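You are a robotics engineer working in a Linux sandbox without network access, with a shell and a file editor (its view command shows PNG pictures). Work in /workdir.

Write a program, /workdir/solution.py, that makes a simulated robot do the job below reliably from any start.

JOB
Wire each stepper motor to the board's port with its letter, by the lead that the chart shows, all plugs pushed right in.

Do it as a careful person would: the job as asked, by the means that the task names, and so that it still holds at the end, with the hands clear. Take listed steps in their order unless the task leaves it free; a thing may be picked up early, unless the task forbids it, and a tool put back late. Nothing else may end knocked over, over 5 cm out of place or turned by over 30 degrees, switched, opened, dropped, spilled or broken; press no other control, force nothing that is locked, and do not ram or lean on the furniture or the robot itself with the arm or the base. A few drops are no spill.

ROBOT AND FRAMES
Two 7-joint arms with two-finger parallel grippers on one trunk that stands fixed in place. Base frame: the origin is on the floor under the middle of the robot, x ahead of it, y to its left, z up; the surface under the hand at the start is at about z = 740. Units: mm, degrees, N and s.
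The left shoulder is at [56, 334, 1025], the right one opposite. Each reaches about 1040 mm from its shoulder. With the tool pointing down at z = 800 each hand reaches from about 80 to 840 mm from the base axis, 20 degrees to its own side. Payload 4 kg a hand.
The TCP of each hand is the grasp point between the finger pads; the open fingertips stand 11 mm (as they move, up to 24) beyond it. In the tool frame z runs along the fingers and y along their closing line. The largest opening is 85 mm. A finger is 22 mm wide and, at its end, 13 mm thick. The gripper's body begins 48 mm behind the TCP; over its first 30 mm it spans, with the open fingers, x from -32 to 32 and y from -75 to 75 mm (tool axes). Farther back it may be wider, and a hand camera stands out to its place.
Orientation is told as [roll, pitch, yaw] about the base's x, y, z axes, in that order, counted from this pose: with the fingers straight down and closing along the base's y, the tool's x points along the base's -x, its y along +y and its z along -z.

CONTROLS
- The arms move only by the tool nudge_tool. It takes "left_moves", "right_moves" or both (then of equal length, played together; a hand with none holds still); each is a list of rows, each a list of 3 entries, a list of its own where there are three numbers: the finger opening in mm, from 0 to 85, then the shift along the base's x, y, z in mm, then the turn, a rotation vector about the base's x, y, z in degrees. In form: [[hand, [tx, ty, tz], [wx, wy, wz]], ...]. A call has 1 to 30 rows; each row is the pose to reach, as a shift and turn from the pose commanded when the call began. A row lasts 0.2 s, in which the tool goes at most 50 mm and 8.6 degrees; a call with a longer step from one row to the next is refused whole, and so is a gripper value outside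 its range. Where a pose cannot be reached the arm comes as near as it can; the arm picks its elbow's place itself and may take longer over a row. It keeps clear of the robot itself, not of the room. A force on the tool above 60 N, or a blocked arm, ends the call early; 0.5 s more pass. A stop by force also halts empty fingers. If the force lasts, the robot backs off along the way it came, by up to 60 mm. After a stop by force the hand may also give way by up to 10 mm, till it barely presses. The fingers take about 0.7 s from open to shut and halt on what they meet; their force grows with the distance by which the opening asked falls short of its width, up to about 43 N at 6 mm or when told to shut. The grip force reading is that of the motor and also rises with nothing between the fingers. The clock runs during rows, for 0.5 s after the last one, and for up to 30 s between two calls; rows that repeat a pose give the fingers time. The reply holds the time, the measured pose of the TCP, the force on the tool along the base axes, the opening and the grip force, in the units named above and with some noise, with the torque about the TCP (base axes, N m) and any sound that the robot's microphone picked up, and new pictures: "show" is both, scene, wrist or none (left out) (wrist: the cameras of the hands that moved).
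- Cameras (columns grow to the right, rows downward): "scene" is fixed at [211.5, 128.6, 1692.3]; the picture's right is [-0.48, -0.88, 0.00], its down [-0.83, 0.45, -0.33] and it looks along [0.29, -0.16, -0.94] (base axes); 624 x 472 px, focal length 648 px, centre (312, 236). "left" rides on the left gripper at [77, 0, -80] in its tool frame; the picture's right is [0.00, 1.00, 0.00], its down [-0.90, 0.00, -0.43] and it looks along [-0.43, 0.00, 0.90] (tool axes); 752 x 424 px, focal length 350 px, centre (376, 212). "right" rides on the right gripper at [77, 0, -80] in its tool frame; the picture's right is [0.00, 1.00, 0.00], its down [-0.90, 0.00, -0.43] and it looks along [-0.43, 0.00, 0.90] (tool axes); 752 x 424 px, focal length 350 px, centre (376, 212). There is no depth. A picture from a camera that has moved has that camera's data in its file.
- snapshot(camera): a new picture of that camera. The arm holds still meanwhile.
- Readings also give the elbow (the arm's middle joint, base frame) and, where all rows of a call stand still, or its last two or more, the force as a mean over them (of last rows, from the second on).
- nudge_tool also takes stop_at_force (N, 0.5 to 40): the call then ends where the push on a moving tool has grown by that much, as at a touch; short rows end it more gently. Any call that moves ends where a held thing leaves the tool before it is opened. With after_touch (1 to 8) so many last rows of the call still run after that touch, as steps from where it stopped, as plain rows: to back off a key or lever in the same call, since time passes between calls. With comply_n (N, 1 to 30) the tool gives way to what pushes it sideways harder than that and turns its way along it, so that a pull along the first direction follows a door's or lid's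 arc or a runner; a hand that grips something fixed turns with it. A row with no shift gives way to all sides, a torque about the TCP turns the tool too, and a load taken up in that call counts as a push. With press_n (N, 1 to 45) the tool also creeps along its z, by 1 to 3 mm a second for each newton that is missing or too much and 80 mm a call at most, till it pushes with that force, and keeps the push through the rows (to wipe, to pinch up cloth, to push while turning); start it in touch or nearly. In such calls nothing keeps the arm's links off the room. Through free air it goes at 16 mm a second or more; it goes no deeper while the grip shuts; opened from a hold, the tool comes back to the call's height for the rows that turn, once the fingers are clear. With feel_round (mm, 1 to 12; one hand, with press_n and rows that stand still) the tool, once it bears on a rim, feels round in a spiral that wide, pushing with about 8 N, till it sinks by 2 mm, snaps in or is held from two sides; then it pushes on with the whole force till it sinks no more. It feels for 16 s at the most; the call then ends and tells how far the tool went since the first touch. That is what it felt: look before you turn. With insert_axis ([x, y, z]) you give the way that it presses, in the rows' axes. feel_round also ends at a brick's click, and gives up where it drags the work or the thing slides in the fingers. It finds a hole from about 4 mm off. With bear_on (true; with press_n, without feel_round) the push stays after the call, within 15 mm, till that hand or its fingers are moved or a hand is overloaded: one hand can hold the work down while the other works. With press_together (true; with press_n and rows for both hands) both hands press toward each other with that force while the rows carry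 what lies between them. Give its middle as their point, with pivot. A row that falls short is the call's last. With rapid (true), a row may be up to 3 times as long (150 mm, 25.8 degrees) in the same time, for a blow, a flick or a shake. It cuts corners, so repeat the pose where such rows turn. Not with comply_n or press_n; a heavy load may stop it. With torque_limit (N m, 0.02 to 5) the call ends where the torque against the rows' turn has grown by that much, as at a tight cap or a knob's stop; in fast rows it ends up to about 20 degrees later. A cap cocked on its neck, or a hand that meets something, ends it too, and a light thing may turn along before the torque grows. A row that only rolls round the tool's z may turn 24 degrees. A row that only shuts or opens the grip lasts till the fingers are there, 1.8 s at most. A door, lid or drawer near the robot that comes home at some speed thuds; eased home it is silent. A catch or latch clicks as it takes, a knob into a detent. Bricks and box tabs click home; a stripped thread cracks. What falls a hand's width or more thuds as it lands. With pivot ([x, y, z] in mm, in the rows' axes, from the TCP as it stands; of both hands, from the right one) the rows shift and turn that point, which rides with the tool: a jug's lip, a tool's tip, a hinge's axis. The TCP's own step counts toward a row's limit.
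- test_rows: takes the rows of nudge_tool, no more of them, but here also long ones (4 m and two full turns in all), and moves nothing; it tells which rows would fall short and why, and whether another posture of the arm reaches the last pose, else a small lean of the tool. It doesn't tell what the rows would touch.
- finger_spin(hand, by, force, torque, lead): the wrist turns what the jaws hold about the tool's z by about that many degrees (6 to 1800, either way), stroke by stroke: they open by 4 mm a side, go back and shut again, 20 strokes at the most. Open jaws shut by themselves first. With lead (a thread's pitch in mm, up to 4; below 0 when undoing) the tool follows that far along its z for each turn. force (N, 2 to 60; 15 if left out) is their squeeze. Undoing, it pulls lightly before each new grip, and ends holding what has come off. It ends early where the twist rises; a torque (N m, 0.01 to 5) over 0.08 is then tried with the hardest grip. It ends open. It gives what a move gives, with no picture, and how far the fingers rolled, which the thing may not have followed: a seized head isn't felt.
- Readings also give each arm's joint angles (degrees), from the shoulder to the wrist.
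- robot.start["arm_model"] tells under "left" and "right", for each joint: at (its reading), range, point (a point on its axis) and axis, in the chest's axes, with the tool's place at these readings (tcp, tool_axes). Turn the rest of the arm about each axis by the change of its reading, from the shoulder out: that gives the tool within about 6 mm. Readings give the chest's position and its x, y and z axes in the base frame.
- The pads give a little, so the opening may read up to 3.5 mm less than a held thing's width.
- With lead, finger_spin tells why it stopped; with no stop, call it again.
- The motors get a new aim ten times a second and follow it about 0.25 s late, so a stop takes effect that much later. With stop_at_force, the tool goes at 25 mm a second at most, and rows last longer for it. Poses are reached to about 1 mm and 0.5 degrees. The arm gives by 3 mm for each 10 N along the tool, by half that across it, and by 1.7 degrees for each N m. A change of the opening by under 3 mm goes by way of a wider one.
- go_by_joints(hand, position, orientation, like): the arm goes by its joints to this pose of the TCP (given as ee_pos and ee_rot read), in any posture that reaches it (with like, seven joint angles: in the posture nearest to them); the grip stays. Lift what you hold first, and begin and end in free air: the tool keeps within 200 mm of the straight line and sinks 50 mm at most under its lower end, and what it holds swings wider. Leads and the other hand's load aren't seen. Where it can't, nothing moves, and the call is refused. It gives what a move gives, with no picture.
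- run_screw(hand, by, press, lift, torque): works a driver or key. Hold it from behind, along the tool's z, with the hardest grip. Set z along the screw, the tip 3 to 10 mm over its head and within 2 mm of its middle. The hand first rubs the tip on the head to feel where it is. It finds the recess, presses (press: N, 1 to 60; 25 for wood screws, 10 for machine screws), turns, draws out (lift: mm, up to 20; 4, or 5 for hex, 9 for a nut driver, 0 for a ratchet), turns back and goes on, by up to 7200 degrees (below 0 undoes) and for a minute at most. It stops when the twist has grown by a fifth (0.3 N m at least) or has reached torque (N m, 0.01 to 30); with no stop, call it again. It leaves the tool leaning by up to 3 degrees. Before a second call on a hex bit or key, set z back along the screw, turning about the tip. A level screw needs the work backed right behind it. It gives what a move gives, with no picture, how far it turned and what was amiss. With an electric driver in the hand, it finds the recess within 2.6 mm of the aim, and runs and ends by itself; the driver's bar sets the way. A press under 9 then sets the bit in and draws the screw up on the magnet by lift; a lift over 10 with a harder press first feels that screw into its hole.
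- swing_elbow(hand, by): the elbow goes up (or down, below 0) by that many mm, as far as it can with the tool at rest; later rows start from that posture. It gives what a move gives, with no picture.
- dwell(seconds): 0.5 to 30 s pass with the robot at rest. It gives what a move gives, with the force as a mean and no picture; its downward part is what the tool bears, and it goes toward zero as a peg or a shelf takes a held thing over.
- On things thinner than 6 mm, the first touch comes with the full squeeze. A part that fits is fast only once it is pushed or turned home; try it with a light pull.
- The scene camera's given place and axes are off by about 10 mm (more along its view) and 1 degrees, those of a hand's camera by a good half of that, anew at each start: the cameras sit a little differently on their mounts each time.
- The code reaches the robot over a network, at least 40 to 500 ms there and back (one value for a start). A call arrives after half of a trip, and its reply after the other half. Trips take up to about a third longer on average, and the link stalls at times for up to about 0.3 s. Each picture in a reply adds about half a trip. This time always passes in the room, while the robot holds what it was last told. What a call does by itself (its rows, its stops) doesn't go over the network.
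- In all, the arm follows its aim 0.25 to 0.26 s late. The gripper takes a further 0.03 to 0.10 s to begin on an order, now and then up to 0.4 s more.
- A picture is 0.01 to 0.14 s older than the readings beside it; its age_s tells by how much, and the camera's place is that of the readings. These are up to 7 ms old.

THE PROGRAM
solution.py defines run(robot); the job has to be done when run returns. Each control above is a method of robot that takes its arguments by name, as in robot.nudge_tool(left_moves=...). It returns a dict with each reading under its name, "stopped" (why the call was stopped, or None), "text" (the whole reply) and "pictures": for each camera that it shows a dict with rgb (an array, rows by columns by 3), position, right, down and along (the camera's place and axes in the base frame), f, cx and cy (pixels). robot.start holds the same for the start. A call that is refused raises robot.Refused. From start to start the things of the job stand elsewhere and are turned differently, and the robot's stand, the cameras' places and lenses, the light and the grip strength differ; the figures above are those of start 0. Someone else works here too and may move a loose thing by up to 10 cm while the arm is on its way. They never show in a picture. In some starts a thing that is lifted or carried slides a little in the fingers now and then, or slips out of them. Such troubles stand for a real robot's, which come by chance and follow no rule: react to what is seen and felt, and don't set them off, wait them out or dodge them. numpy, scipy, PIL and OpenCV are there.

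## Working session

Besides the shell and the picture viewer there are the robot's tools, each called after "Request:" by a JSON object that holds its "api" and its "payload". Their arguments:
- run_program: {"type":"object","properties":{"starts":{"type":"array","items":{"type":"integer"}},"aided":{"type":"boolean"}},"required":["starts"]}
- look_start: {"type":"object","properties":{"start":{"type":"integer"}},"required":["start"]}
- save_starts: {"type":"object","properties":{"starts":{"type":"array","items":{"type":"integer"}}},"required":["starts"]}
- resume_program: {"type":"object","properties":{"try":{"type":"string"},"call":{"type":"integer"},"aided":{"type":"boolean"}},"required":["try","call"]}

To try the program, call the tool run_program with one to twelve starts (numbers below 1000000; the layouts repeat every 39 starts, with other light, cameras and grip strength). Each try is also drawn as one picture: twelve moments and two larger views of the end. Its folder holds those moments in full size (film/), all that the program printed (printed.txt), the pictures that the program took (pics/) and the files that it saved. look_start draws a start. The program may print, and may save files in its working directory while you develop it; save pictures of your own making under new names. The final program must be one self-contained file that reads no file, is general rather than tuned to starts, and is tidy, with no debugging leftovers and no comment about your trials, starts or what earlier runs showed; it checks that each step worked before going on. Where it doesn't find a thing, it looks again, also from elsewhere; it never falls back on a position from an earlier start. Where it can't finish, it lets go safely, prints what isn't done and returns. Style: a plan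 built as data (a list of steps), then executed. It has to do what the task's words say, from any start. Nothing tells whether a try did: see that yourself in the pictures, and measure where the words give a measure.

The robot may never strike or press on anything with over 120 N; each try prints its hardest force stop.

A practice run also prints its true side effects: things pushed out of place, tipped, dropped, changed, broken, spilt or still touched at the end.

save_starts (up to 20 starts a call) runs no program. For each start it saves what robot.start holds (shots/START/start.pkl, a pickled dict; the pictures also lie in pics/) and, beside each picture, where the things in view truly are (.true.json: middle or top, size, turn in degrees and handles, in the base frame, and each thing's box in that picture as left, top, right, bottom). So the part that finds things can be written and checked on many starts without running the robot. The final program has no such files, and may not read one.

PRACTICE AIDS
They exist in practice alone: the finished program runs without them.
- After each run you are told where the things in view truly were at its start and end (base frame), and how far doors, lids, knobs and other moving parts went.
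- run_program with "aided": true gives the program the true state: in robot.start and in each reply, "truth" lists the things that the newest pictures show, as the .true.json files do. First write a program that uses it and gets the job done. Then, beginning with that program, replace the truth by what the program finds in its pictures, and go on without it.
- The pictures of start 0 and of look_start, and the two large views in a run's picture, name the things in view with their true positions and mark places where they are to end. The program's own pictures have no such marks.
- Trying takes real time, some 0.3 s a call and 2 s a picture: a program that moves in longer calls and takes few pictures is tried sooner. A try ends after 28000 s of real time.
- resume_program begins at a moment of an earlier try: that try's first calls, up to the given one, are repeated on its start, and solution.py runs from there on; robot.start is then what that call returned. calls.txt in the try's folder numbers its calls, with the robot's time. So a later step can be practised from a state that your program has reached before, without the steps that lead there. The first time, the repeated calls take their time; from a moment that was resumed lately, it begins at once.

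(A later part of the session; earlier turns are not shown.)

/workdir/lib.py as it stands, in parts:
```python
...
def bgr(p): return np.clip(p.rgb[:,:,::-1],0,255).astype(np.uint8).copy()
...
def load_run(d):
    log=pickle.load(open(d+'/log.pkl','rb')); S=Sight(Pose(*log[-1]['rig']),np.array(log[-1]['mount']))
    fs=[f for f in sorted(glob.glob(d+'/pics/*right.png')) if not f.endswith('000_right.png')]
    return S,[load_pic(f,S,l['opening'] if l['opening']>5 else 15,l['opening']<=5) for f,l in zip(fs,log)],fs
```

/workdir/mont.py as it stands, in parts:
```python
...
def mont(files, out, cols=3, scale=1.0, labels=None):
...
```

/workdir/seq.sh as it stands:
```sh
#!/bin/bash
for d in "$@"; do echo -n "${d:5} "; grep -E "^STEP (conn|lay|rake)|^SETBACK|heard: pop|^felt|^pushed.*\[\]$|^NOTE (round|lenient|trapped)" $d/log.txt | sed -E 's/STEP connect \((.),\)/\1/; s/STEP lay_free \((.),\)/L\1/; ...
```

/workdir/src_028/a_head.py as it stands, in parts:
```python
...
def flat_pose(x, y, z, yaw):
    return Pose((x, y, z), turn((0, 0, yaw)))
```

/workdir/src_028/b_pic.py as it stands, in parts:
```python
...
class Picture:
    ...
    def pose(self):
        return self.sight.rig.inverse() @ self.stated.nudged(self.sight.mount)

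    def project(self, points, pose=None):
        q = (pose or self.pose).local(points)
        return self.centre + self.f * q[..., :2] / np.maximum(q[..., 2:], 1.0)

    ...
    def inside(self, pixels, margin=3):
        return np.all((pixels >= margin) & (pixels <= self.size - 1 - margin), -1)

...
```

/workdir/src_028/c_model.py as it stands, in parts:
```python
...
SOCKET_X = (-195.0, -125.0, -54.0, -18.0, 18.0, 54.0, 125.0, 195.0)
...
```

View /workdir/v/a.png

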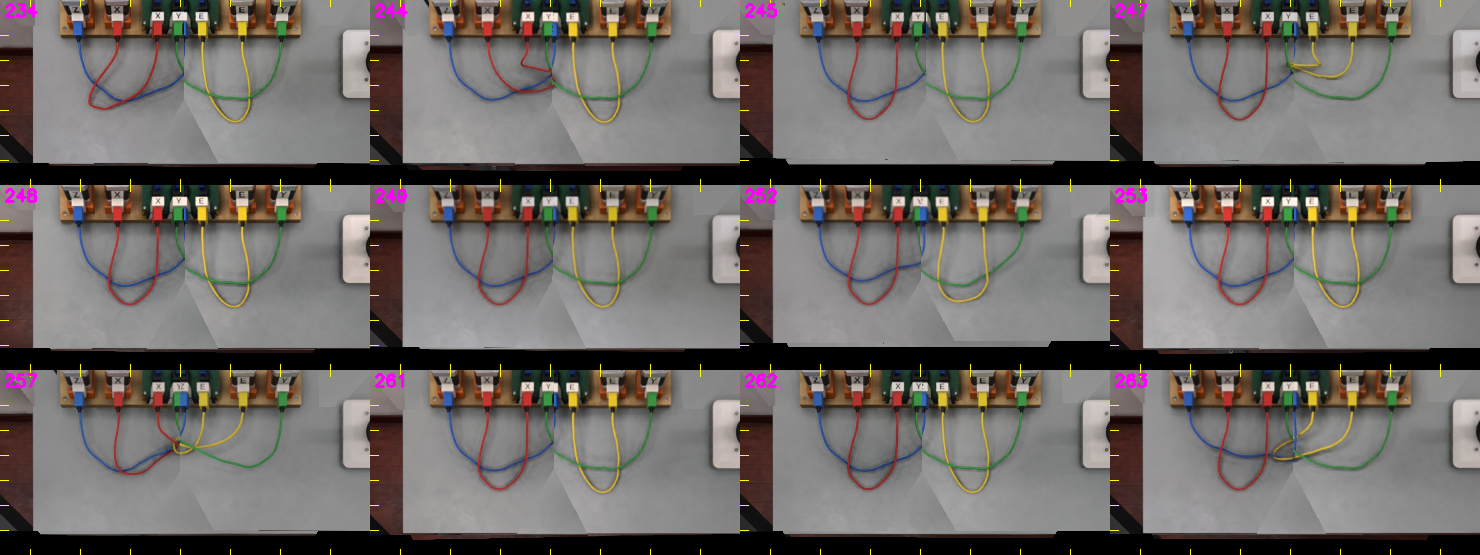

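```bash
cd /workdir; sed -n 123,170p runs/028_start263/log.txt | grep -v "seen [rgb]" | cut -c1-250; python3 t20.py 028_start263:5 2>&1 | tail -2; cat t20.py
```

```text
STEP connect (5,)
grasp yellow [-153.8, -143.9, 26.6] y-166.4 l8.0 r0.0 24 0.0 0.17
      t172.4 [-149.1, -141.0, 65.9] y-166.2 l8.0 r-0.1 F [0.0, -0.1, -0.4] o 23.7 q [32, 70, -65, 65, -127, -74, 62] PIC22  
closer yellow 1.76 [ 2.  10.8] [0.99 0.93 0.95 0.72] ([-159.3, -145.9, 6.8], [-3.5, -0.3, -166.7])
      t173.7 [-149.7, -143.5, 56.6] y-166.2 l8.0 r-0.1 F [0.1, 0.0, -0.3] o 23.7 q [31, 70, -64, 66, -126, -72, 62]   
      t175.0 [-150.8, -143.7, 44.9] y-166.3 l7.9 r0.4 F [0.6, -1.1, 0.2] o 23.7 q [32, 72, -64, 65, -126, -72, 62]   
      t176.5 [-153.2, -144.4, 27.9] y-166.7 l8.0 r-0.1 F [0.6, -0.1, -0.1] o 23.7 q [32, 73, -63, 67, -125, -70, 60]   
      t177.6 [-153.3, -144.3, 26.7] y-166.2 l8.0 r-0.1 F [0.6, 0.1, -0.3] o 23.7 q [32, 73, -63, 67, -125, -70, 61]   
down [-0.2  0.1  0.1]
      t179.0 [-153.2, -144.2, 26.8] y-166.2 l8.0 r-0.1 F [-0.0, 0.0, 0.1] o 15.1 q [32, 73, -63, 67, -125, -70, 61]   
      t183.8 [54.9, -39.9, 59.9] y90.0 l8.0 r-0.2 F [-0.2, 0.8, -0.3] o 15.1 q [26, 67, -42, 53, -137, -65, -16] PIC23  
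in hand ([1.6, -0.0, 1.1], [0.2, -2.4, -0.0]) [0.5] [-5.1 -0.  20.1]
      t184.9 [53.2, -35.5, 59.2] y89.9 l5.5 r-0.0 F [-0.5, 0.5, 0.8] o 15.1 q [28, 69, -43, 46, -138, -70, -14]   
      t185.8 [52.7, -29.6, 58.6] y90.0 l5.7 r-0.3 F [-1.7, -1.4, -0.5] o 15.1 q [29, 70, -42, 44, -138, -71, -13]   
lined up ([52.8, -22.5, 39.1], [-0.1, -0.1, 90.0])
      t187.9 [53.9, -22.6, 55.2] y90.0 l3.9 r-0.7 F [-0.0, 0.1, -0.3] o 15.1 q [31, 72, -42, 37, -138, -76, -10]  stopped in row 8 (right hand): the force on the tool changed by as much as was asked; the commanded  
pushed ([54.1, -16.2, 35.5], [-0.5, 1.7, 89.9]) []
      t189.4 [53.7, -20.1, 54.9] y90.2 l2.5 r-0.4 F [0.1, -20.5, 6.2] o 14.6 q [32, 74, -42, 31, -138, -80, -8]   
pressed ([53.8, -14.1, 35.1], [-0.2, 3.1, 90.2]) []
      t191.2 [54.3, -30.8, 59.2] y89.9 l7.2 r-0.4 F [-0.4, -0.0, -0.1] o 14.6 q [28, 68, -43, 48, -137, -68, -15] PIC24  
      t192.7 [54.2, -42.1, 59.7] y89.9 l5.6 r-0.1 F [0.1, 0.1, 0.2] o 14.6 q [27, 68, -43, 49, -137, -69, -15] PIC25  
in hand ([-0.5, 0.0, -0.2], [-0.1, -0.3, 0.0]) [0.41] [-4.6  0.  20.2]
      t193.7 [53.7, -34.6, 60.1] y89.9 l5.1 r-0.3 F [-0.8, 0.8, -0.2] o 14.6 q [28, 69, -43, 45, -138, -72, -14]   
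      t194.5 [54.6, -28.4, 59.0] y90.3 l5.5 r0.3 F [0.6, 0.3, -0.3] o 14.6 q [28, 70, -43, 43, -138, -72, -12]   
lined up ([54.4, -21.9, 39.3], [0.4, -0.2, 90.3])
      t196.5 [54.1, -20.9, 56.4] y90.3 l3.8 r-0.1 F [0.4, 2.1, -0.4] o 14.6 q [31, 73, -43, 36, -138, -77, -10]  stopped in row 7 (right hand): the force on the tool changed by as much as was asked; the commanded  
pushed ([54.1, -14.9, 36.5], [-0.0, 1.5, 90.3]) []
      t198.0 [54.1, -19.2, 57.4] y90.4 l2.0 r-0.2 F [0.4, -20.3, 7.8] o 14.6 q [33, 75, -43, 29, -138, -82, -7]   ['heard: snap']
pressed ([54.1, -13.9, 37.4], [-0.1, 3.3, 90.4]) ['heard: snap']
      t199.4 [54.1, -19.5, 57.2] y90.3 l2.7 r-0.1 F [-0.2, -16.3, 6.8] o 14.6 q [32, 74, -43, 31, -138, -80, -8]   
seated ([54.1, -13.9, 37.2], [-0.0, 2.6, 90.3]) ['heard: snap']
      t201.0 [54.1, -19.7, 57.2] y90.3 l2.5 r-0.2 F [0.1, 0.2, 0.1] o 24.0 q [32, 74, -43, 31, -138, -80, -8]   
      t202.3 [53.3, -15.8, 106.2] y90.4 l3.9 r0.0 F [0.3, 0.4, -0.4] o 24.0 q [33, 71, -44, 29, -138, -84, -7]   
STEP survey ()
      t204.5 [128.3, -132.9, 257.1] y89.9 l-2.9 r0.2 F [0.1, -0.8, 0.7] o 85.4 q [20, 55, -49, 40, -142, -98, -4] PIC26  
      t206.8 [0.9, -188.2, 229.1] y90.0 l7.8 r-0.2 F [-0.5, -0.3, -0.3] o 85.4 q [17, 40, -52, 80, -145, -68, -27] PIC27  
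      t208.9 [-118.8, -132.8, 258.2] y89.9 l-3.0 r0.2 F [-0.5, 0.1, 0.5] o 85.4 q [43, 54, -47, 40, -145, -98, -26] PIC28  
   seen yellow ([125.0, -10.6, 40.1], [-0.3, -0.7, 91.2]) 1.65 socket 6
   seen yellow ([53.5, -17.7, 40.0], [-0.2, 0.2, 90.1]) 1.4 socket 5
STEP review (4,)
order 10.3 (5, 4, 0, 7, 3, 1, 2) {0, 1, 2, 3, 4, 5, 7}
order 10.3 (5, 4, 0, 7, 3, 1, 2) {0, 1, 2, 3, 4, 5, 7}
# t20.py RUN:socket ... : crops of a socket in the last pictures, with the seated plug's outline
from lib import *
from mont import mont
import sys
ims=[];labs=[]
for a in sys.argv[1:]:
    r,s=a.split(':'); s=int(s); S,P,fs=load_run('runs/'+r)
    for k in range(len(P)-3,len(P)):
        p=P[k]; c=p.project(np.array([SOCKET_X[s],-14,40.]))
        if not p.inside(c,25): continue
        im=cv2.getRectSubPix(bgr(p),(70,70),tuple(map(float,c))); im=cv2.resize(im,None,fx=5,fy=5,interpolation=cv2.INTER_CUBIC)
        for q in p.project(flat_pose(SOCKET_X[s],-11.8,40,90)(np.array(list(itertools.product((-12,12),(-7.5,7.5),(6.5,)))))):
            cv2.circle(im,tuple(np.round((q-c+34.5+0.5)*5-0.5).astype(int)),2,(255,0,255),-1)
        ims.append(im[::-1,::-1].copy()); labs.append(f'{r[9:]} s{s} p{k}')
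mont(ims,'v/a.png',4,1.0,labels=labs)
```

```bash
cd /workdir; cat > t31.py <<'EOF'
# t31.py RUN socket pics...
from lib import *
from mont import mont
import sys
S,P,fs=load_run('runs/'+sys.argv[1]); s=int(sys.argv[2]); ims=[];labs=[]
for k in map(int,sys.argv[3].split(',')):
    p=P[k]; c=p.project(np.array([SOCKET_X[s],-14,40.])); d=np.linalg.norm(p.pose.p-(SOCKET_X[s],-14,40.)); n=int(np.clip(60*350/d,60,200))
    if not p.inside(c,10): continue
    im=cv2.getRectSubPix(bgr(p),(n,n),tuple(map(float,c))); z=350/n; im=cv2.resize(im,(350,350),interpolation=cv2.INTER_CUBIC)
    for q in p.project(flat_pose(SOCKET_X[s],-11.8,40,90)(np.array(list(itertools.product((-12,12),(-7.5,7.5),(6.5,)))))):
        cv2.circle(im,tuple(np.round((q-c+n/2)*z-0.5).astype(int)),2,(255,0,255),-1)
    ims.append(im); labs.append(f'p{k}')
mont(ims,'v/a.png',4,1.0,labels=labs)
EOF
python3 t31.py 028_start263 5 23,24,25,26,27,28,29
```

```text
(no output)
```

View /workdir/v/a.png

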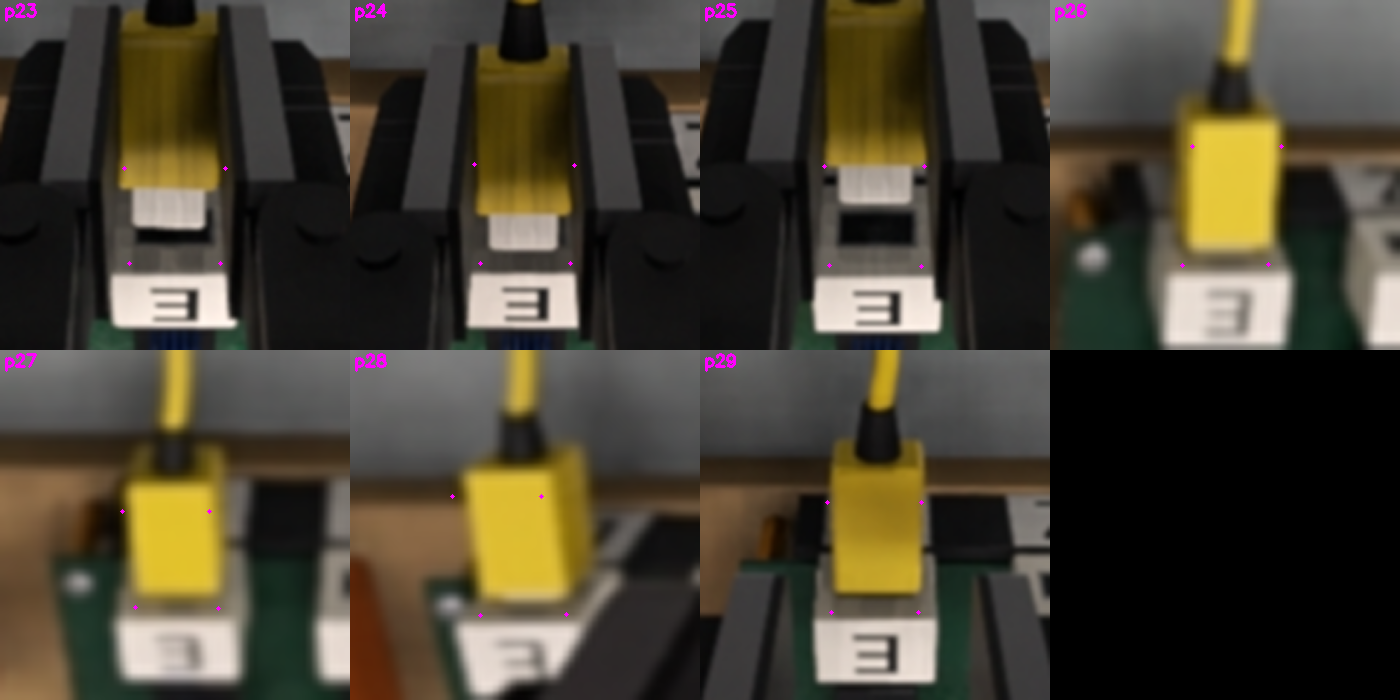

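```bash
cd /workdir; cat > t32.py <<'EOF'
import glob,re,collections,numpy as np
rows=[]
num=lambda s:[float(x) for x in re.findall(r'-?\d+\.?\d*',s)]
for f in sorted(glob.glob('runs/0*/log.txt')):
    if int(f[5:8]) not in (16,17,20,25,26,28) and int(f[5:8])<29: continue
    L=open(f).read().split('\n')
    for i,l in enumerate(L):
        if l.startswith('lined up') and L[i+2].startswith('pushed'):
            a,b=num(l),num(L[i+2].split(')')[0]); q=num(L[i+1].split(' q ')[1].split(']')[0])
            ok='snap' in L[i+2]; ok2=ok or (L[i+4].startswith('pressed') and 'snap' in L[i+4])
            sx=min((-195,-125,-54,-18,18,54,125,195),key=lambda x:abs(x-a[0]))
            rows.append((q[3],a[0]-sx,a[1],a[2]-40,b[0]-sx,b[1],b[2]-40,ok,ok2,b[4]))
R=np.array(rows,float); print(len(R))
for lo,hi in ((0,35),(35,42),(42,50),(50,60),(60,75),(75,90),(90,150)):
    r=R[(R[:,0]>=lo)&(R[:,0]<hi)]
    if len(r): print(lo,hi,len(r),'lined x %.1f±%.1f z %.1f±%.1f | pushed x %.1f±%.1f z %.1f±%.1f pitch %.1f| snap %.2f after press %.2f'%(r[:,1].mean(),r[:,1].std(),r[:,3].mean(),r[:,3].std(),r[:,4].mean(),r[:,4].std(),r[:,6].mean(),r[:,6].std(),r[:,9].mean(),r[:,7].mean(),r[:,8].mean()))
print(np.round(R[R[:,8]==0][:,[0,1,2,3,4,5,6]],1).tolist())
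EOF
python3 t32.py
```

```text
545
0 35 20 lined x -0.1±0.8 z 0.1±0.8 | pushed x 0.2±0.3 z 0.3±0.3 pitch 0.6| snap 1.00 after press 1.00
35 42 54 lined x -0.0±0.6 z -0.2±0.7 | pushed x 0.2±0.4 z -0.0±0.9 pitch 0.7| snap 0.93 after press 0.94
42 50 39 lined x -0.1±0.6 z -0.1±0.7 | pushed x 0.2±0.5 z 0.1±0.4 pitch 0.6| snap 0.95 after press 0.95
50 60 118 lined x -0.0±0.6 z 0.0±0.7 | pushed x 0.1±0.4 z 0.1±0.5 pitch 0.7| snap 0.92 after press 0.92
60 75 212 lined x 0.1±0.7 z -0.1±0.7 | pushed x 0.2±0.5 z 0.0±0.7 pitch 0.7| snap 0.90 after press 0.91
75 90 58 lined x 0.0±0.7 z -0.2±0.7 | pushed x -0.0±0.5 z -0.2±0.8 pitch 0.5| snap 0.91 after press 0.91
90 150 44 lined x 0.1±0.6 z -0.1±0.6 | pushed x 0.2±0.5 z -0.2±0.9 pitch 0.7| snap 0.91 after press 0.91
[[86.0, -1.3, -23.1, -0.5, -2.1, -19.9, -0.2], [65.0, 1.4, -24.0, -1.2, 1.6, -19.9, -0.7], [73.0, -1.5, -22.7, 0.1, -1.3, -19.7, 0.3], [68.0, -0.6, -22.9, -0.5, 0.0, -21.5, 0.2], [56.0, 0.9, -22.3, 0.8, 1.6, -19.5, 0.2], [75.0, 0.5, -13.0, -1.9, 0.5, -12.0, -1.5], [74.0, 0.6, -12.9, -1.8, 0.2, -11.9, -1.5], [93.0, 2.0, -23.4, -0.4, 2.1, -18.1, -3.6], [64.0, 0.0, -22.8, -1.0, -0.2, -19.9, -2.1], [77.0, -0.9, -24.1, -0.4, -1.4, -19.3, -1.5], [59.0, 0.2, -23.4, 0.5, -0.1, -19.1, -0.2], [70.0, 0.2, -23.8, 0.4, 0.9, -21.0, -0.7], [70.0, 0.2, -22.7, 0.0, 0.5, -20.4, 0.6], [69.0, 1.9, -22.9, 0.3, 3.2, -21.2, -0.9], [55.0, -0.1, -23.8, -0.9, 0.4, -20.0, -1.3], [97.0, 0.3, -22.9, -0.3, 0.1, -15.3, 0.4], [56.0, 0.8, -23.1, -0.5, 0.8, -19.0, -0.3], [107.0, -1.1, -23.1, -1.3, -1.0, -20.4, -2.2], [54.0, -0.1, -23.9, 0.1, 0.2, -19.6, 0.7], [72.0, 1.0, -22.8, 1.1, 1.8, -20.0, 1.0], [77.0, -0.1, -23.1, -1.8, -0.5, -19.4, -2.9], [71.0, 0.1, -23.4, 0.2, 0.9, -18.6, -0.7], [68.0, 0.8, -22.9, -0.6, 1.1, -18.5, -0.9], [67.0, 1.8, -22.8, 0.4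, 2.5, -18.8, 1.0], [67.0, -2.2, -23.3, 2.2, -0.4, -18.1, 0.8], [80.0, -0.3, -23.9, -0.8, 0.1, -12.9, -2.5], [58.0, 0.2, -23.0, 0.5, 0.2, -18.6, 0.2], [71.0, 0.1, -23.7, -0.4, 0.9, -20.0, -0.6], [91.0, 0.4, -23.4, 0.1, 1.4, -20.1, -0.8], [74.0, 1.0, -22.2, 0.4, 1.2, -20.6, 0.2], [74.0, 1.4, -21.9, -0.5, 0.8, -20.8, -0.5], [74.0, 3.1, -21.2, -0.1, 1.7, -20.6, -1.0], [56.0, 0.4, -22.6, -0.6, 0.3, -19.7, -0.9], [73.0, 0.9, -23.4, -0.2, 0.3, -20.3, 0.2], [70.0, 0.2, -22.8, -0.4, 0.2, -7.6, 0.4], [55.0, 1.0, -23.6, 0.2, -0.4, -19.7, -0.9], [48.0, -0.1, -23.9, -0.8, -1.3, -18.7, -0.5], [70.0, 0.5, -22.3, -1.2, 0.9, -19.3, -1.5], [55.0, 0.3, -22.4, 0.6, 1.3, -19.6, 0.5], [44.0, 0.6, -24.0, 1.0, 1.8, -19.7, 1.0], [40.0, 0.9, -23.1, 1.0, 2.5, -20.1, 0.8], [37.0, -1.2, -22.5, -0.9, 0.1, -16.2, -4.5], [40.0, 0.0, -16.7, -1.3, 0.0, -14.8, -1.0]]
```

```bash
cd /workdir; ./seq.sh runs/020_start191; cat runs/020_start191/printed.txt; awk '/STEP connect \(4/{c++} c>=1' runs/020_start191/log.txt | grep -v "^      t\|seen [rgy]\|^order" | cut -c1-170 | head -50; ls runs/020_start191
```

```text
020_start191 R1 L5 1 m 2 0 L5 5 o L4 POP 6 m 7 3 0 ~1 4 m All eight plugs are right in.
All eight plugs are right in.
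STEP connect (4,)
grasp blue [17.2, -73.2, 30.4] y44.7 l8.0 r0.0 24 0.0 14.46
NOTE slide [-26. -25.  -0.]
closer blue 1.68 [2.1 1.5] [0.97 0.82 0.9  0.84] ([24.3, -66.3, 6.4], [1.6, 0.2, 44.4])
down [0.9 0.1 0.1]
in hand ([-0.4, 0.0, -0.2], [-0.4, -1.0, 0.0]) [0.71] [-5.7  0.  25.4]
lined up ([17.7, -23.9, 39.2], [0.1, -0.1, 90.0])
pushed ([18.1, -12.9, 37.5], [-0.2, 0.9, 90.0]) []
seated ([18.0, -11.0, 37.9], [-0.2, 1.6, 89.9]) ['heard: snap']
STEP survey ()
   seen blue ([-195.5, -11.4, 40.0], [0.7, -0.9, 91.0]) 1.61 socket 0
   seen blue ([18.9, -9.2, 40.0], [-0.6, -0.1, 92.1]) 1.37 socket 4
STEP survey ()
STEP clear_hand ()
calls.txt
film.png
log.pkl
log.txt
printed.txt
solution.py
```

```bash
cd /workdir; cat > t33.py <<'EOF'
import glob,re,collections,numpy as np
rows=[]
num=lambda s:[float(x) for x in re.findall(r'-?\d+\.?\d*',s)]
SX=(-195,-125,-54,-18,18,54,125,195)
for f in sorted(glob.glob('runs/0*/log.txt')):
    if int(f[5:8]) not in (16,17,20,25,26,28) and int(f[5:8])<29: continue
    L=open(f).read().split('\n')
    for i,l in enumerate(L):
        if l.startswith('seated'):
            a=num(l.split(')')[0]); s=min(range(8),key=lambda k:abs(SX[k]-a[0]))
            F=num(L[i-1].split(' F ')[1].split(']')[0])
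            nxt=next((m for m in L[i:i+30] if m.startswith('   seen') and m.endswith('socket %d'%s)),None)
            rows.append((f[5:-8],s,a[0]-SX[s],a[1],a[2]-40,a[4],a[5]-90,'snap' in l,F,num(nxt)[:7] if nxt else None))
A=np.array([r[2:7] for r in rows]); print(len(A),A.mean(0).round(2),A.std(0).round(2))
V=np.array([r[9] for r in rows if r[9]]); print('seen y',V[:,1].mean(),V[:,1].std(),np.percentile(V[:,1],[0.5,2,98,99.5]))
for r in rows:
    if abs(r[2])>1.3 or abs(r[4]-0.3)>1.3 or abs(r[3]+10.9)>2 or not r[7] or r[9] is None or abs(r[9][1]+11)>1.3 or abs(r[9][5]-90)>4: print(r[0],r[1],np.round(r[2:7],1).tolist(),r[7],r[8],r[9] and [r[9][k] for k in (1,5,6)])
EOF
python3 t33.py
```

```text
506 [  0.11 -11.86   0.09   0.92   0.07] [0.34 0.86 0.59 0.76 0.21]
seen y -11.278811881188119 0.5250615939893145 [-12.7   -12.2   -10.4    -9.804]
016_start100 3 [0.1, -7.6, 1.4, 0.8, -0.1] True [0.2, -13.3, 5.9] [-11.6, 90.4, 1.66]
016_start80 7 [0.3, -13.2, 0.9, 1.3, 0.0] True [-2.6, -13.7, 3.7] [-11.3, 89.3, 1.68]
016_start84 1 [-0.1, -13.3, 0.7, 0.8, -0.2] True [1.0, -13.4, 7.9] [-12.1, 90.2, 1.66]
016_start84 1 [0.4, -12.0, -1.4, -10.3, 0.9] False [1.5, -13.5, 5.8] [-12.7, 91.5, 1.67]
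016_start84 1 [0.3, -11.9, -1.5, -9.1, 1.5] False [1.4, -12.8, 2.6] [-12.7, 92.0, 1.66]
016_start84 1 [0.0, -9.8, -1.3, 1.0, -0.3] True [1.2, -13.6, 0.5] [-11.4, 90.1, 1.66]
016_start85 4 [0.6, -9.5, -1.1, 1.6, 0.3] True [-0.9, -13.3, 1.3] [-11.3, 89.3, 1.65]
016_start87 3 [0.5, -12.2, 0.1, 0.2, -0.1] True [0.9, -13.0, 5.9] [-9.1, 90.4, 1.64]
016_start87 1 [0.0, -12.4, -1.6, 0.8, -0.1] True [2.1, -13.7, 5.1] [-10.7, 92.7, 1.64]
016_start87 5 [0.0, -12.2, -0.2, 0.6, -0.3] True [0.7, -12.8, 4.9] [-9.7, 89.8, 1.66]
016_start94 3 [0.2, -10.4, -1.3, 1.3, 0.4] True [2.3, -12.5, 0.1] [-11.2, 89.3, 1.68]
016_start94 1 [0.1, -10.3, -1.5, 0.8, -0.1] True [3.3, -12.7, 4.4] [-11.7, 90.9, 1.69]
017_start120 1 [0.1, -13.4, 1.6, 0.7, -0.1] True [1.3, -13.7, 3.2] [-10.9, 90.4, 1.69]
017_start123 1 [-0.1, -12.8, -0.4, 0.9, 0.3] True [-0.4, -13.4, 5.4] [-12.3, 91.1, 1.67]
017_start133 4 [0.5, -12.9, 0.8, 0.7, 0.1] True [-0.5, -12.3, 7.1] [-12.8, 89.6, 1.62]
017_start134 0 [-0.5, -13.0, 0.0, 0.7, 0.3] True [0.8, -12.7, 2.8] [-11.1, 92.5, 1.61]
017_start134 5 [-0.8, -13.0, 0.5, 1.0, 0.0] True [0.5, -13.3, 5.5] [-11.0, 91.7, 1.67]
017_start134 1 [-0.4, -13.4, 0.1, 0.8, 0.1] True [-1.6, -13.8, 5.7] [-11.1, 90.8, 1.65]
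017_start142 5 [0.3, -12.3, 0.4, 0.9, -0.1] True [-0.4, -13.5, 5.9] [-12.6, 91.3, 1.62]
017_start149 2 [-0.3, -11.0, -1.5, 1.2, -0.1] True [0.1, -14.5, 2.8] [-11.2, 90.3, 1.64]
020_start159 6 [0.2, -13.0, 0.8, 0.8, -0.1] True [-1.3, -13.8, 5.5] [-10.8, 90.8, 1.67]
020_start173 3 [-0.5, -13.0, 0.9, 0.8, 0.0] True [1.9, -13.2, 5.2] [-11.2, 89.3, 1.66]
020_start178 1 [-0.1, -9.9, -1.3, 1.1, 0.1] True [-0.2, -13.8, 2.5] [-12.1, 90.9, 1.66]
020_start178 2 [0.2, -10.2, -1.1, 1.1, -0.1] True [0.2, -13.3, 3.0] [-11.4, 91.0, 1.62]
020_start181 7 [0.2, -13.0, 0.3, 0.9, -0.2] True [-1.4, -13.3, 3.5] [-11.4, 90.8, 1.63]
020_start191 1 [0.0, -10.2, -1.5, 1.5, 0.2] True [0.3, -13.4, 1.3] [-11.7, 90.0, 1.7]
020_start191 6 [0.2, -10.7, -1.2, 1.2, 0.1] True [-3.8, -13.6, 2.7] [-11.3, 90.1, 1.7]
020_start191 3 [-0.1, -10.8, -1.2, 0.8, 0.0] True [-3.7, -13.7, 3.5] [-11.5, 91.1, 1.64]
020_start191 4 [0.0, -11.0, -2.1, 1.6, -0.1] True [1.0, -11.7, 0.0] [-9.2, 92.1, 1.37]
025_start202 7 [-0.7, -11.9, 0.2, 0.7, 0.0] True [-2.2, -13.3, 5.5] [-12.3, 89.2, 1.66]
025_start203 6 [0.6, -8.7, -2.1, 2.6, 0.2] True [-2.3, -13.1, 4.3] [-11.1, 89.8, 1.69]
025_start203 5 [-0.2, -8.6, -2.1, 1.5, 0.2] True [0.1, -12.9, 2.3] [-11.4, 90.4, 1.6]
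025_start203 0 [0.1, -8.7, -1.2, 2.8, 0.4] True [1.5, -13.7, 4.1] [-11.6, 92.6, 1.66]
025_start203 4 [0.3, -7.6, 0.6, 1.3, 0.0] False [-0.5, -13.0, 4.6] None
025_start203 4 [0.3, -8.6, -1.4, 3.1, -0.1] True [-0.7, -13.9, 4.7] [-10.7, 88.0, 1.69]
025_start203 5 [0.5, -8.0, -1.8, 1.3, -0.1] True [-0.2, -13.3, 1.2] [-11.2, 90.5, 1.63]
025_start203 1 [0.4, -8.5, -2.3, 1.2, 0.0] True [0.6, -13.4, 2.2] [-12.1, 90.6, 1.7]
025_start203 3 [-0.2, -7.9, -1.8, 1.4, 0.1] True [0.8, -12.8, 1.1] [-10.0, 90.0, 1.66]
025_start231 0 [-0.1, -9.8, -2.2, 0.8, 0.0] True [0.3, -13.9, 4.2] [-12.5, 92.6, 1.64]
025_start231 4 [0.2, -10.3, -1.7, 1.1, 0.2] True [-1.7, -13.1, 2.8] [-12.1, 88.7, 1.69]
025_start231 1 [0.0, -10.2, -1.9, 0.8, -0.2] True [0.2, -14.0, 4.5] [-12.3, 91.4, 1.69]
025_start231 6 [0.2, -8.1, -1.0, 1.5, -0.1] True [-1.6, -13.0, 0.9] [-11.7, 89.4, 1.66]
025_start231 5 [0.1, -8.8, -0.7, 1.2, 0.0] True [-1.0, -13.7, -0.7] [-11.5, 90.9, 1.63]
025_start231 7 [0.3, -9.6, -1.5, 1.1, 0.5] True [-3.3, -12.7, 3.0] [-11.7, 89.4, 1.66]
025_start231 3 [0.1, -8.6, -1.4, 1.4, 0.2] True [-0.8, -12.8, 1.0] [-12.5, 91.7, 1.69]
026_start57 5 [-0.1, -13.0, 0.5, 1.2, 0.2] True [-1.9, -13.7, 5.5] [-10.5, 91.6, 1.63]
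028_start247 6 [0.4, -13.0, 0.5, 1.2, 0.1] True [0.2, -13.5, 3.8] [-10.8, 89.8, 1.68]
028_start248 5 [0.2, -13.9, 1.8, 0.8, 0.1] True [1.2, -12.6, 6.7] [-11.5, 90.2, 1.61]
028_start263 5 [0.1, -13.9, -2.8, 2.6, 0.3] True [-0.2, -16.3, 6.8] [-17.7, 90.1, 1.4]
```

```bash
cd /workdir; cat > t34.py <<'EOF'
import glob,re,collections,numpy as np
num=lambda s:[float(x) for x in re.findall(r'-?\d+\.?\d*',s)]
rows=[]
for f in sorted(glob.glob('runs/0*/log.txt')):
    if int(f[5:8]) not in (16,17,20,25,26,27,28) and int(f[5:8])<29: continue
    for i,l in enumerate(open(f)):
        if l.startswith('   seen') and 'socket' in l: rows.append((f[5:-8],i,num(l)))
S=np.array([r[2] for r in rows]); print(len(S),np.percentile(S[:,6],[0.1,0.5,1,5,50]),np.percentile(S[:,1],[0.1,0.5,1,50,99,99.5,99.9]))
for r in rows:
    a=r[2]
    if a[6]<1.5 or a[1]>-9.5 or a[1]<-13.2: print(r[0],r[1],a[1],a[5],a[6],int(a[7]))
EOF
python3 t34.py
```

```text
3008 [1.48035 1.58    1.59    1.62    1.65   ] [-13.  -12.6 -12.4 -11.3 -10.1  -9.9  -9.6]
016_start84 494 -14.2 91.2 1.55 1
016_start84 551 -14.0 91.2 1.55 1
016_start87 58 -9.1 90.4 1.64 3
020_start191 487 -9.2 92.1 1.37 4
020_start191 489 -11.2 91.1 1.38 5
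027_start67 281 -11.5 90.9 1.48 0
028_start263 166 -17.7 90.1 1.4 5
```

```bash
cd /workdir; ./seq.sh runs/025_start202; grep "calibrated\|in hand\|^pushed\|SETBACK\|^closer\|STEP conn\|STEP lay" runs/025_start202/log.txt | cut -c1-150 | head -70
```

```text
025_start202 L4 L0 ! L0 L3 6 5 m 4 m 0 m 7 m 3 ! 3 m 1 ! 1 2 o All eight plugs are right in.
calibrated [0.89 0.9  0.82 0.89 0.92] [575.39  50.76 740.  ] -45.02 [-0.56 -0.34  1.93 -0.08  0.09 -0.38]
STEP lay_free (4,)
closer blue 1.76 [3.  2.6] [0.96 0.95 1.   0.63] ([186.4, -108.5, 7.2], [0.9, 1.8, -19.2])
STEP lay_free (0,)
closer blue 1.76 [2.  2.9] [1.   0.98 0.98 0.29] ([-87.8, -67.9, 7.2], [-2.6, 0.3, 158.0])
SETBACK the blue plug is no longer where it lay
STEP lay_free (0,)
closer blue 1.74 [2.  2.6] [0.97 0.96 0.95 0.25] ([-88.0, -67.8, 7.1], [-3.1, 1.2, 158.0])
STEP lay_free (3,)
closer green 1.61 [2.2 3.8] [0.95 0.92 0.99 1.  ] ([-96.0, -134.4, 6.2], [-0.8, 1.1, -168.6])
STEP connect (6,)
closer yellow 1.35 [3.1 3.3] [0.96 0.99 0.96 0.84] ([113.5, -46.0, 6.4], [2.7, -0.8, -0.0])
in hand ([-0.7, 0.0, -0.7], [0.2, -1.9, -0.0]) [0.81] [-3.4  0.  25.7]
pushed ([124.2, -11.7, 40.1], [0.3, 0.6, 90.1]) ['heard: snap']
STEP connect (5,)
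closer yellow 1.76 [3.2 2.8] [0.78 0.99 0.93 0.64] ([-165.2, -58.6, 5.5], [-1.8, -0.1, 159.4])
in hand ([-0.4, -0.0, -0.3], [-0.1, -0.6, -0.0]) [0.53] [-3.2 -0.  21.5]
pushed ([54.9, -20.0, 39.4], [-0.1, 0.9, 89.5]) []
in hand ([0.3, -0.0, 0.0], [0.3, -0.3, -0.0]) [0.53] [-3.5 -0.  21.5]
pushed ([53.4, -11.9, 40.1], [0.2, 1.0, 90.2]) ['heard: snap']
STEP connect (4,)
closer blue 1.5 [ 2.4 14.6] [0.98 0.85 0.08 0.86] ([218.2, -201.1, 9.0], [-1.4, 14.1, -25.6])
in hand ([-0.5, 0.0, -0.3], [0.2, -1.4, -0.0]) [0.81] [-2.   0.  19.7]
pushed ([19.4, -20.1, 39.2], [-0.1, 0.9, 89.8]) []
in hand ([0.0, 0.0, 0.1], [-0.1, 0.3, -0.0]) [0.86] [-2.1 -0.  19.6]
pushed ([17.3, -12.3, 39.8], [0.3, 0.4, 90.5]) ['heard: snap']
STEP connect (0,)
closer blue 1.76 [3.2 1.6] [1.   1.   1.   0.93] ([-202.1, -52.0, 7.2], [0.9, -0.5, 123.0])
in hand ([0.4, 0.0, 0.3], [-0.1, -0.5, 0.0]) [0.72] [-3.7  0.  21. ]
pushed ([-193.8, -20.6, 40.2], [-0.2, 0.7, 89.5]) []
in hand ([-0.0, 0.0, 0.0], [-0.0, -0.1, 0.0]) [0.75] [-3.7  0.  21. ]
pushed ([-194.2, -20.8, 39.5], [-0.3, 0.8, 89.9]) []
in hand ([0.2, -0.0, 0.1], [0.1, 0.0, -0.0]) [0.72] [-3.9  0.  20.9]
pushed ([-193.3, -20.6, 39.0], [-0.3, 0.5, 89.6]) []
in hand ([-0.1, -0.0, -0.1], [0.0, -0.0, -0.0]) [0.75] [-3.8  0.  20.9]
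pushed ([-196.0, -12.9, 40.5], [0.0, 0.6, 90.2]) ['heard: snap']
STEP connect (7,)
closer green 1.76 [ 1.8 12.6] [1.   0.98 0.98 0.93] ([239.6, -66.2, 5.8], [0.7, -0.0, 19.2])
in hand ([-0.8, 0.0, -0.4], [-0.0, -0.9, 0.0]) [0.72] [-3.3  0.  20.3]
pushed ([195.3, -19.7, 39.1], [0.2, 0.9, 89.8]) []
in hand ([0.1, 0.0, 0.0], [-0.2, 0.0, 0.0]) [0.75] [-3.4  0.  20.3]
pushed ([194.3, -11.9, 40.1], [0.1, 0.3, 90.2]) ['heard: snap']
STEP connect (3,)
closer green 1.76 [2.1 4.1] [0.99 0.99 0.96 0.32] ([-78.0, -182.8, 7.3], [0.0, 0.2, -175.9])
SETBACK the green plug is no longer where it lay
STEP connect (3,)
closer green 1.76 [1.4 2.1] [0.94 0.99 1.   0.35] ([-78.3, -182.4, 6.7], [0.1, 1.0, -175.6])
in hand ([-0.5, -0.0, -0.2], [-0.6, -1.1, 0.0]) [0.81] [-2.8 -0.  21. ]
pushed ([-17.7, -20.3, 40.2], [-0.3, 1.1, 89.9]) []
in hand ([0.3, -0.0, 0.2], [0.1, -0.1, -0.0]) [0.75] [-3.1 -0.  20.8]
pushed ([-19.0, -12.4, 40.5], [0.0, 0.9, 89.9]) ['heard: snap']
STEP connect (1,)
closer red 1.76 [ 2. 11.] [1.   1.   0.81 0.31] ([-185.7, -226.8, 6.7], [-0.2, -0.2, -173.1])
SETBACK the red plug is no longer where it lay
STEP connect (1,)
closer red 1.76 [ 2.3 11.1] [1.   0.98 1.   0.32] ([-186.0, -227.0, 6.4], [-0.5, -0.6, -172.9])
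in hand ([-0.2, -0.0, 0.0], [0.1, -1.0, -0.0]) [0.72] [-4.6 -0.  21.1]
pushed ([-126.0, -13.1, 40.2], [-0.2, 0.4, 89.9]) ['heard: snap']
STEP connect (2,)
closer red 1.76 [2.  2.5] [0.99 0.99 0.81 0.56] ([144.7, -188.6, 6.9], [1.4, -0.2, -5.6])
in hand ([-0.8, -0.0, -0.4], [-0.4, -1.3, 0.0]) [0.78] [-2.9 -0.  21.8]
pushed ([-54.8, -12.2, 40.4], [-0.3, 0.9, 90.0]) ['heard: snap']
```

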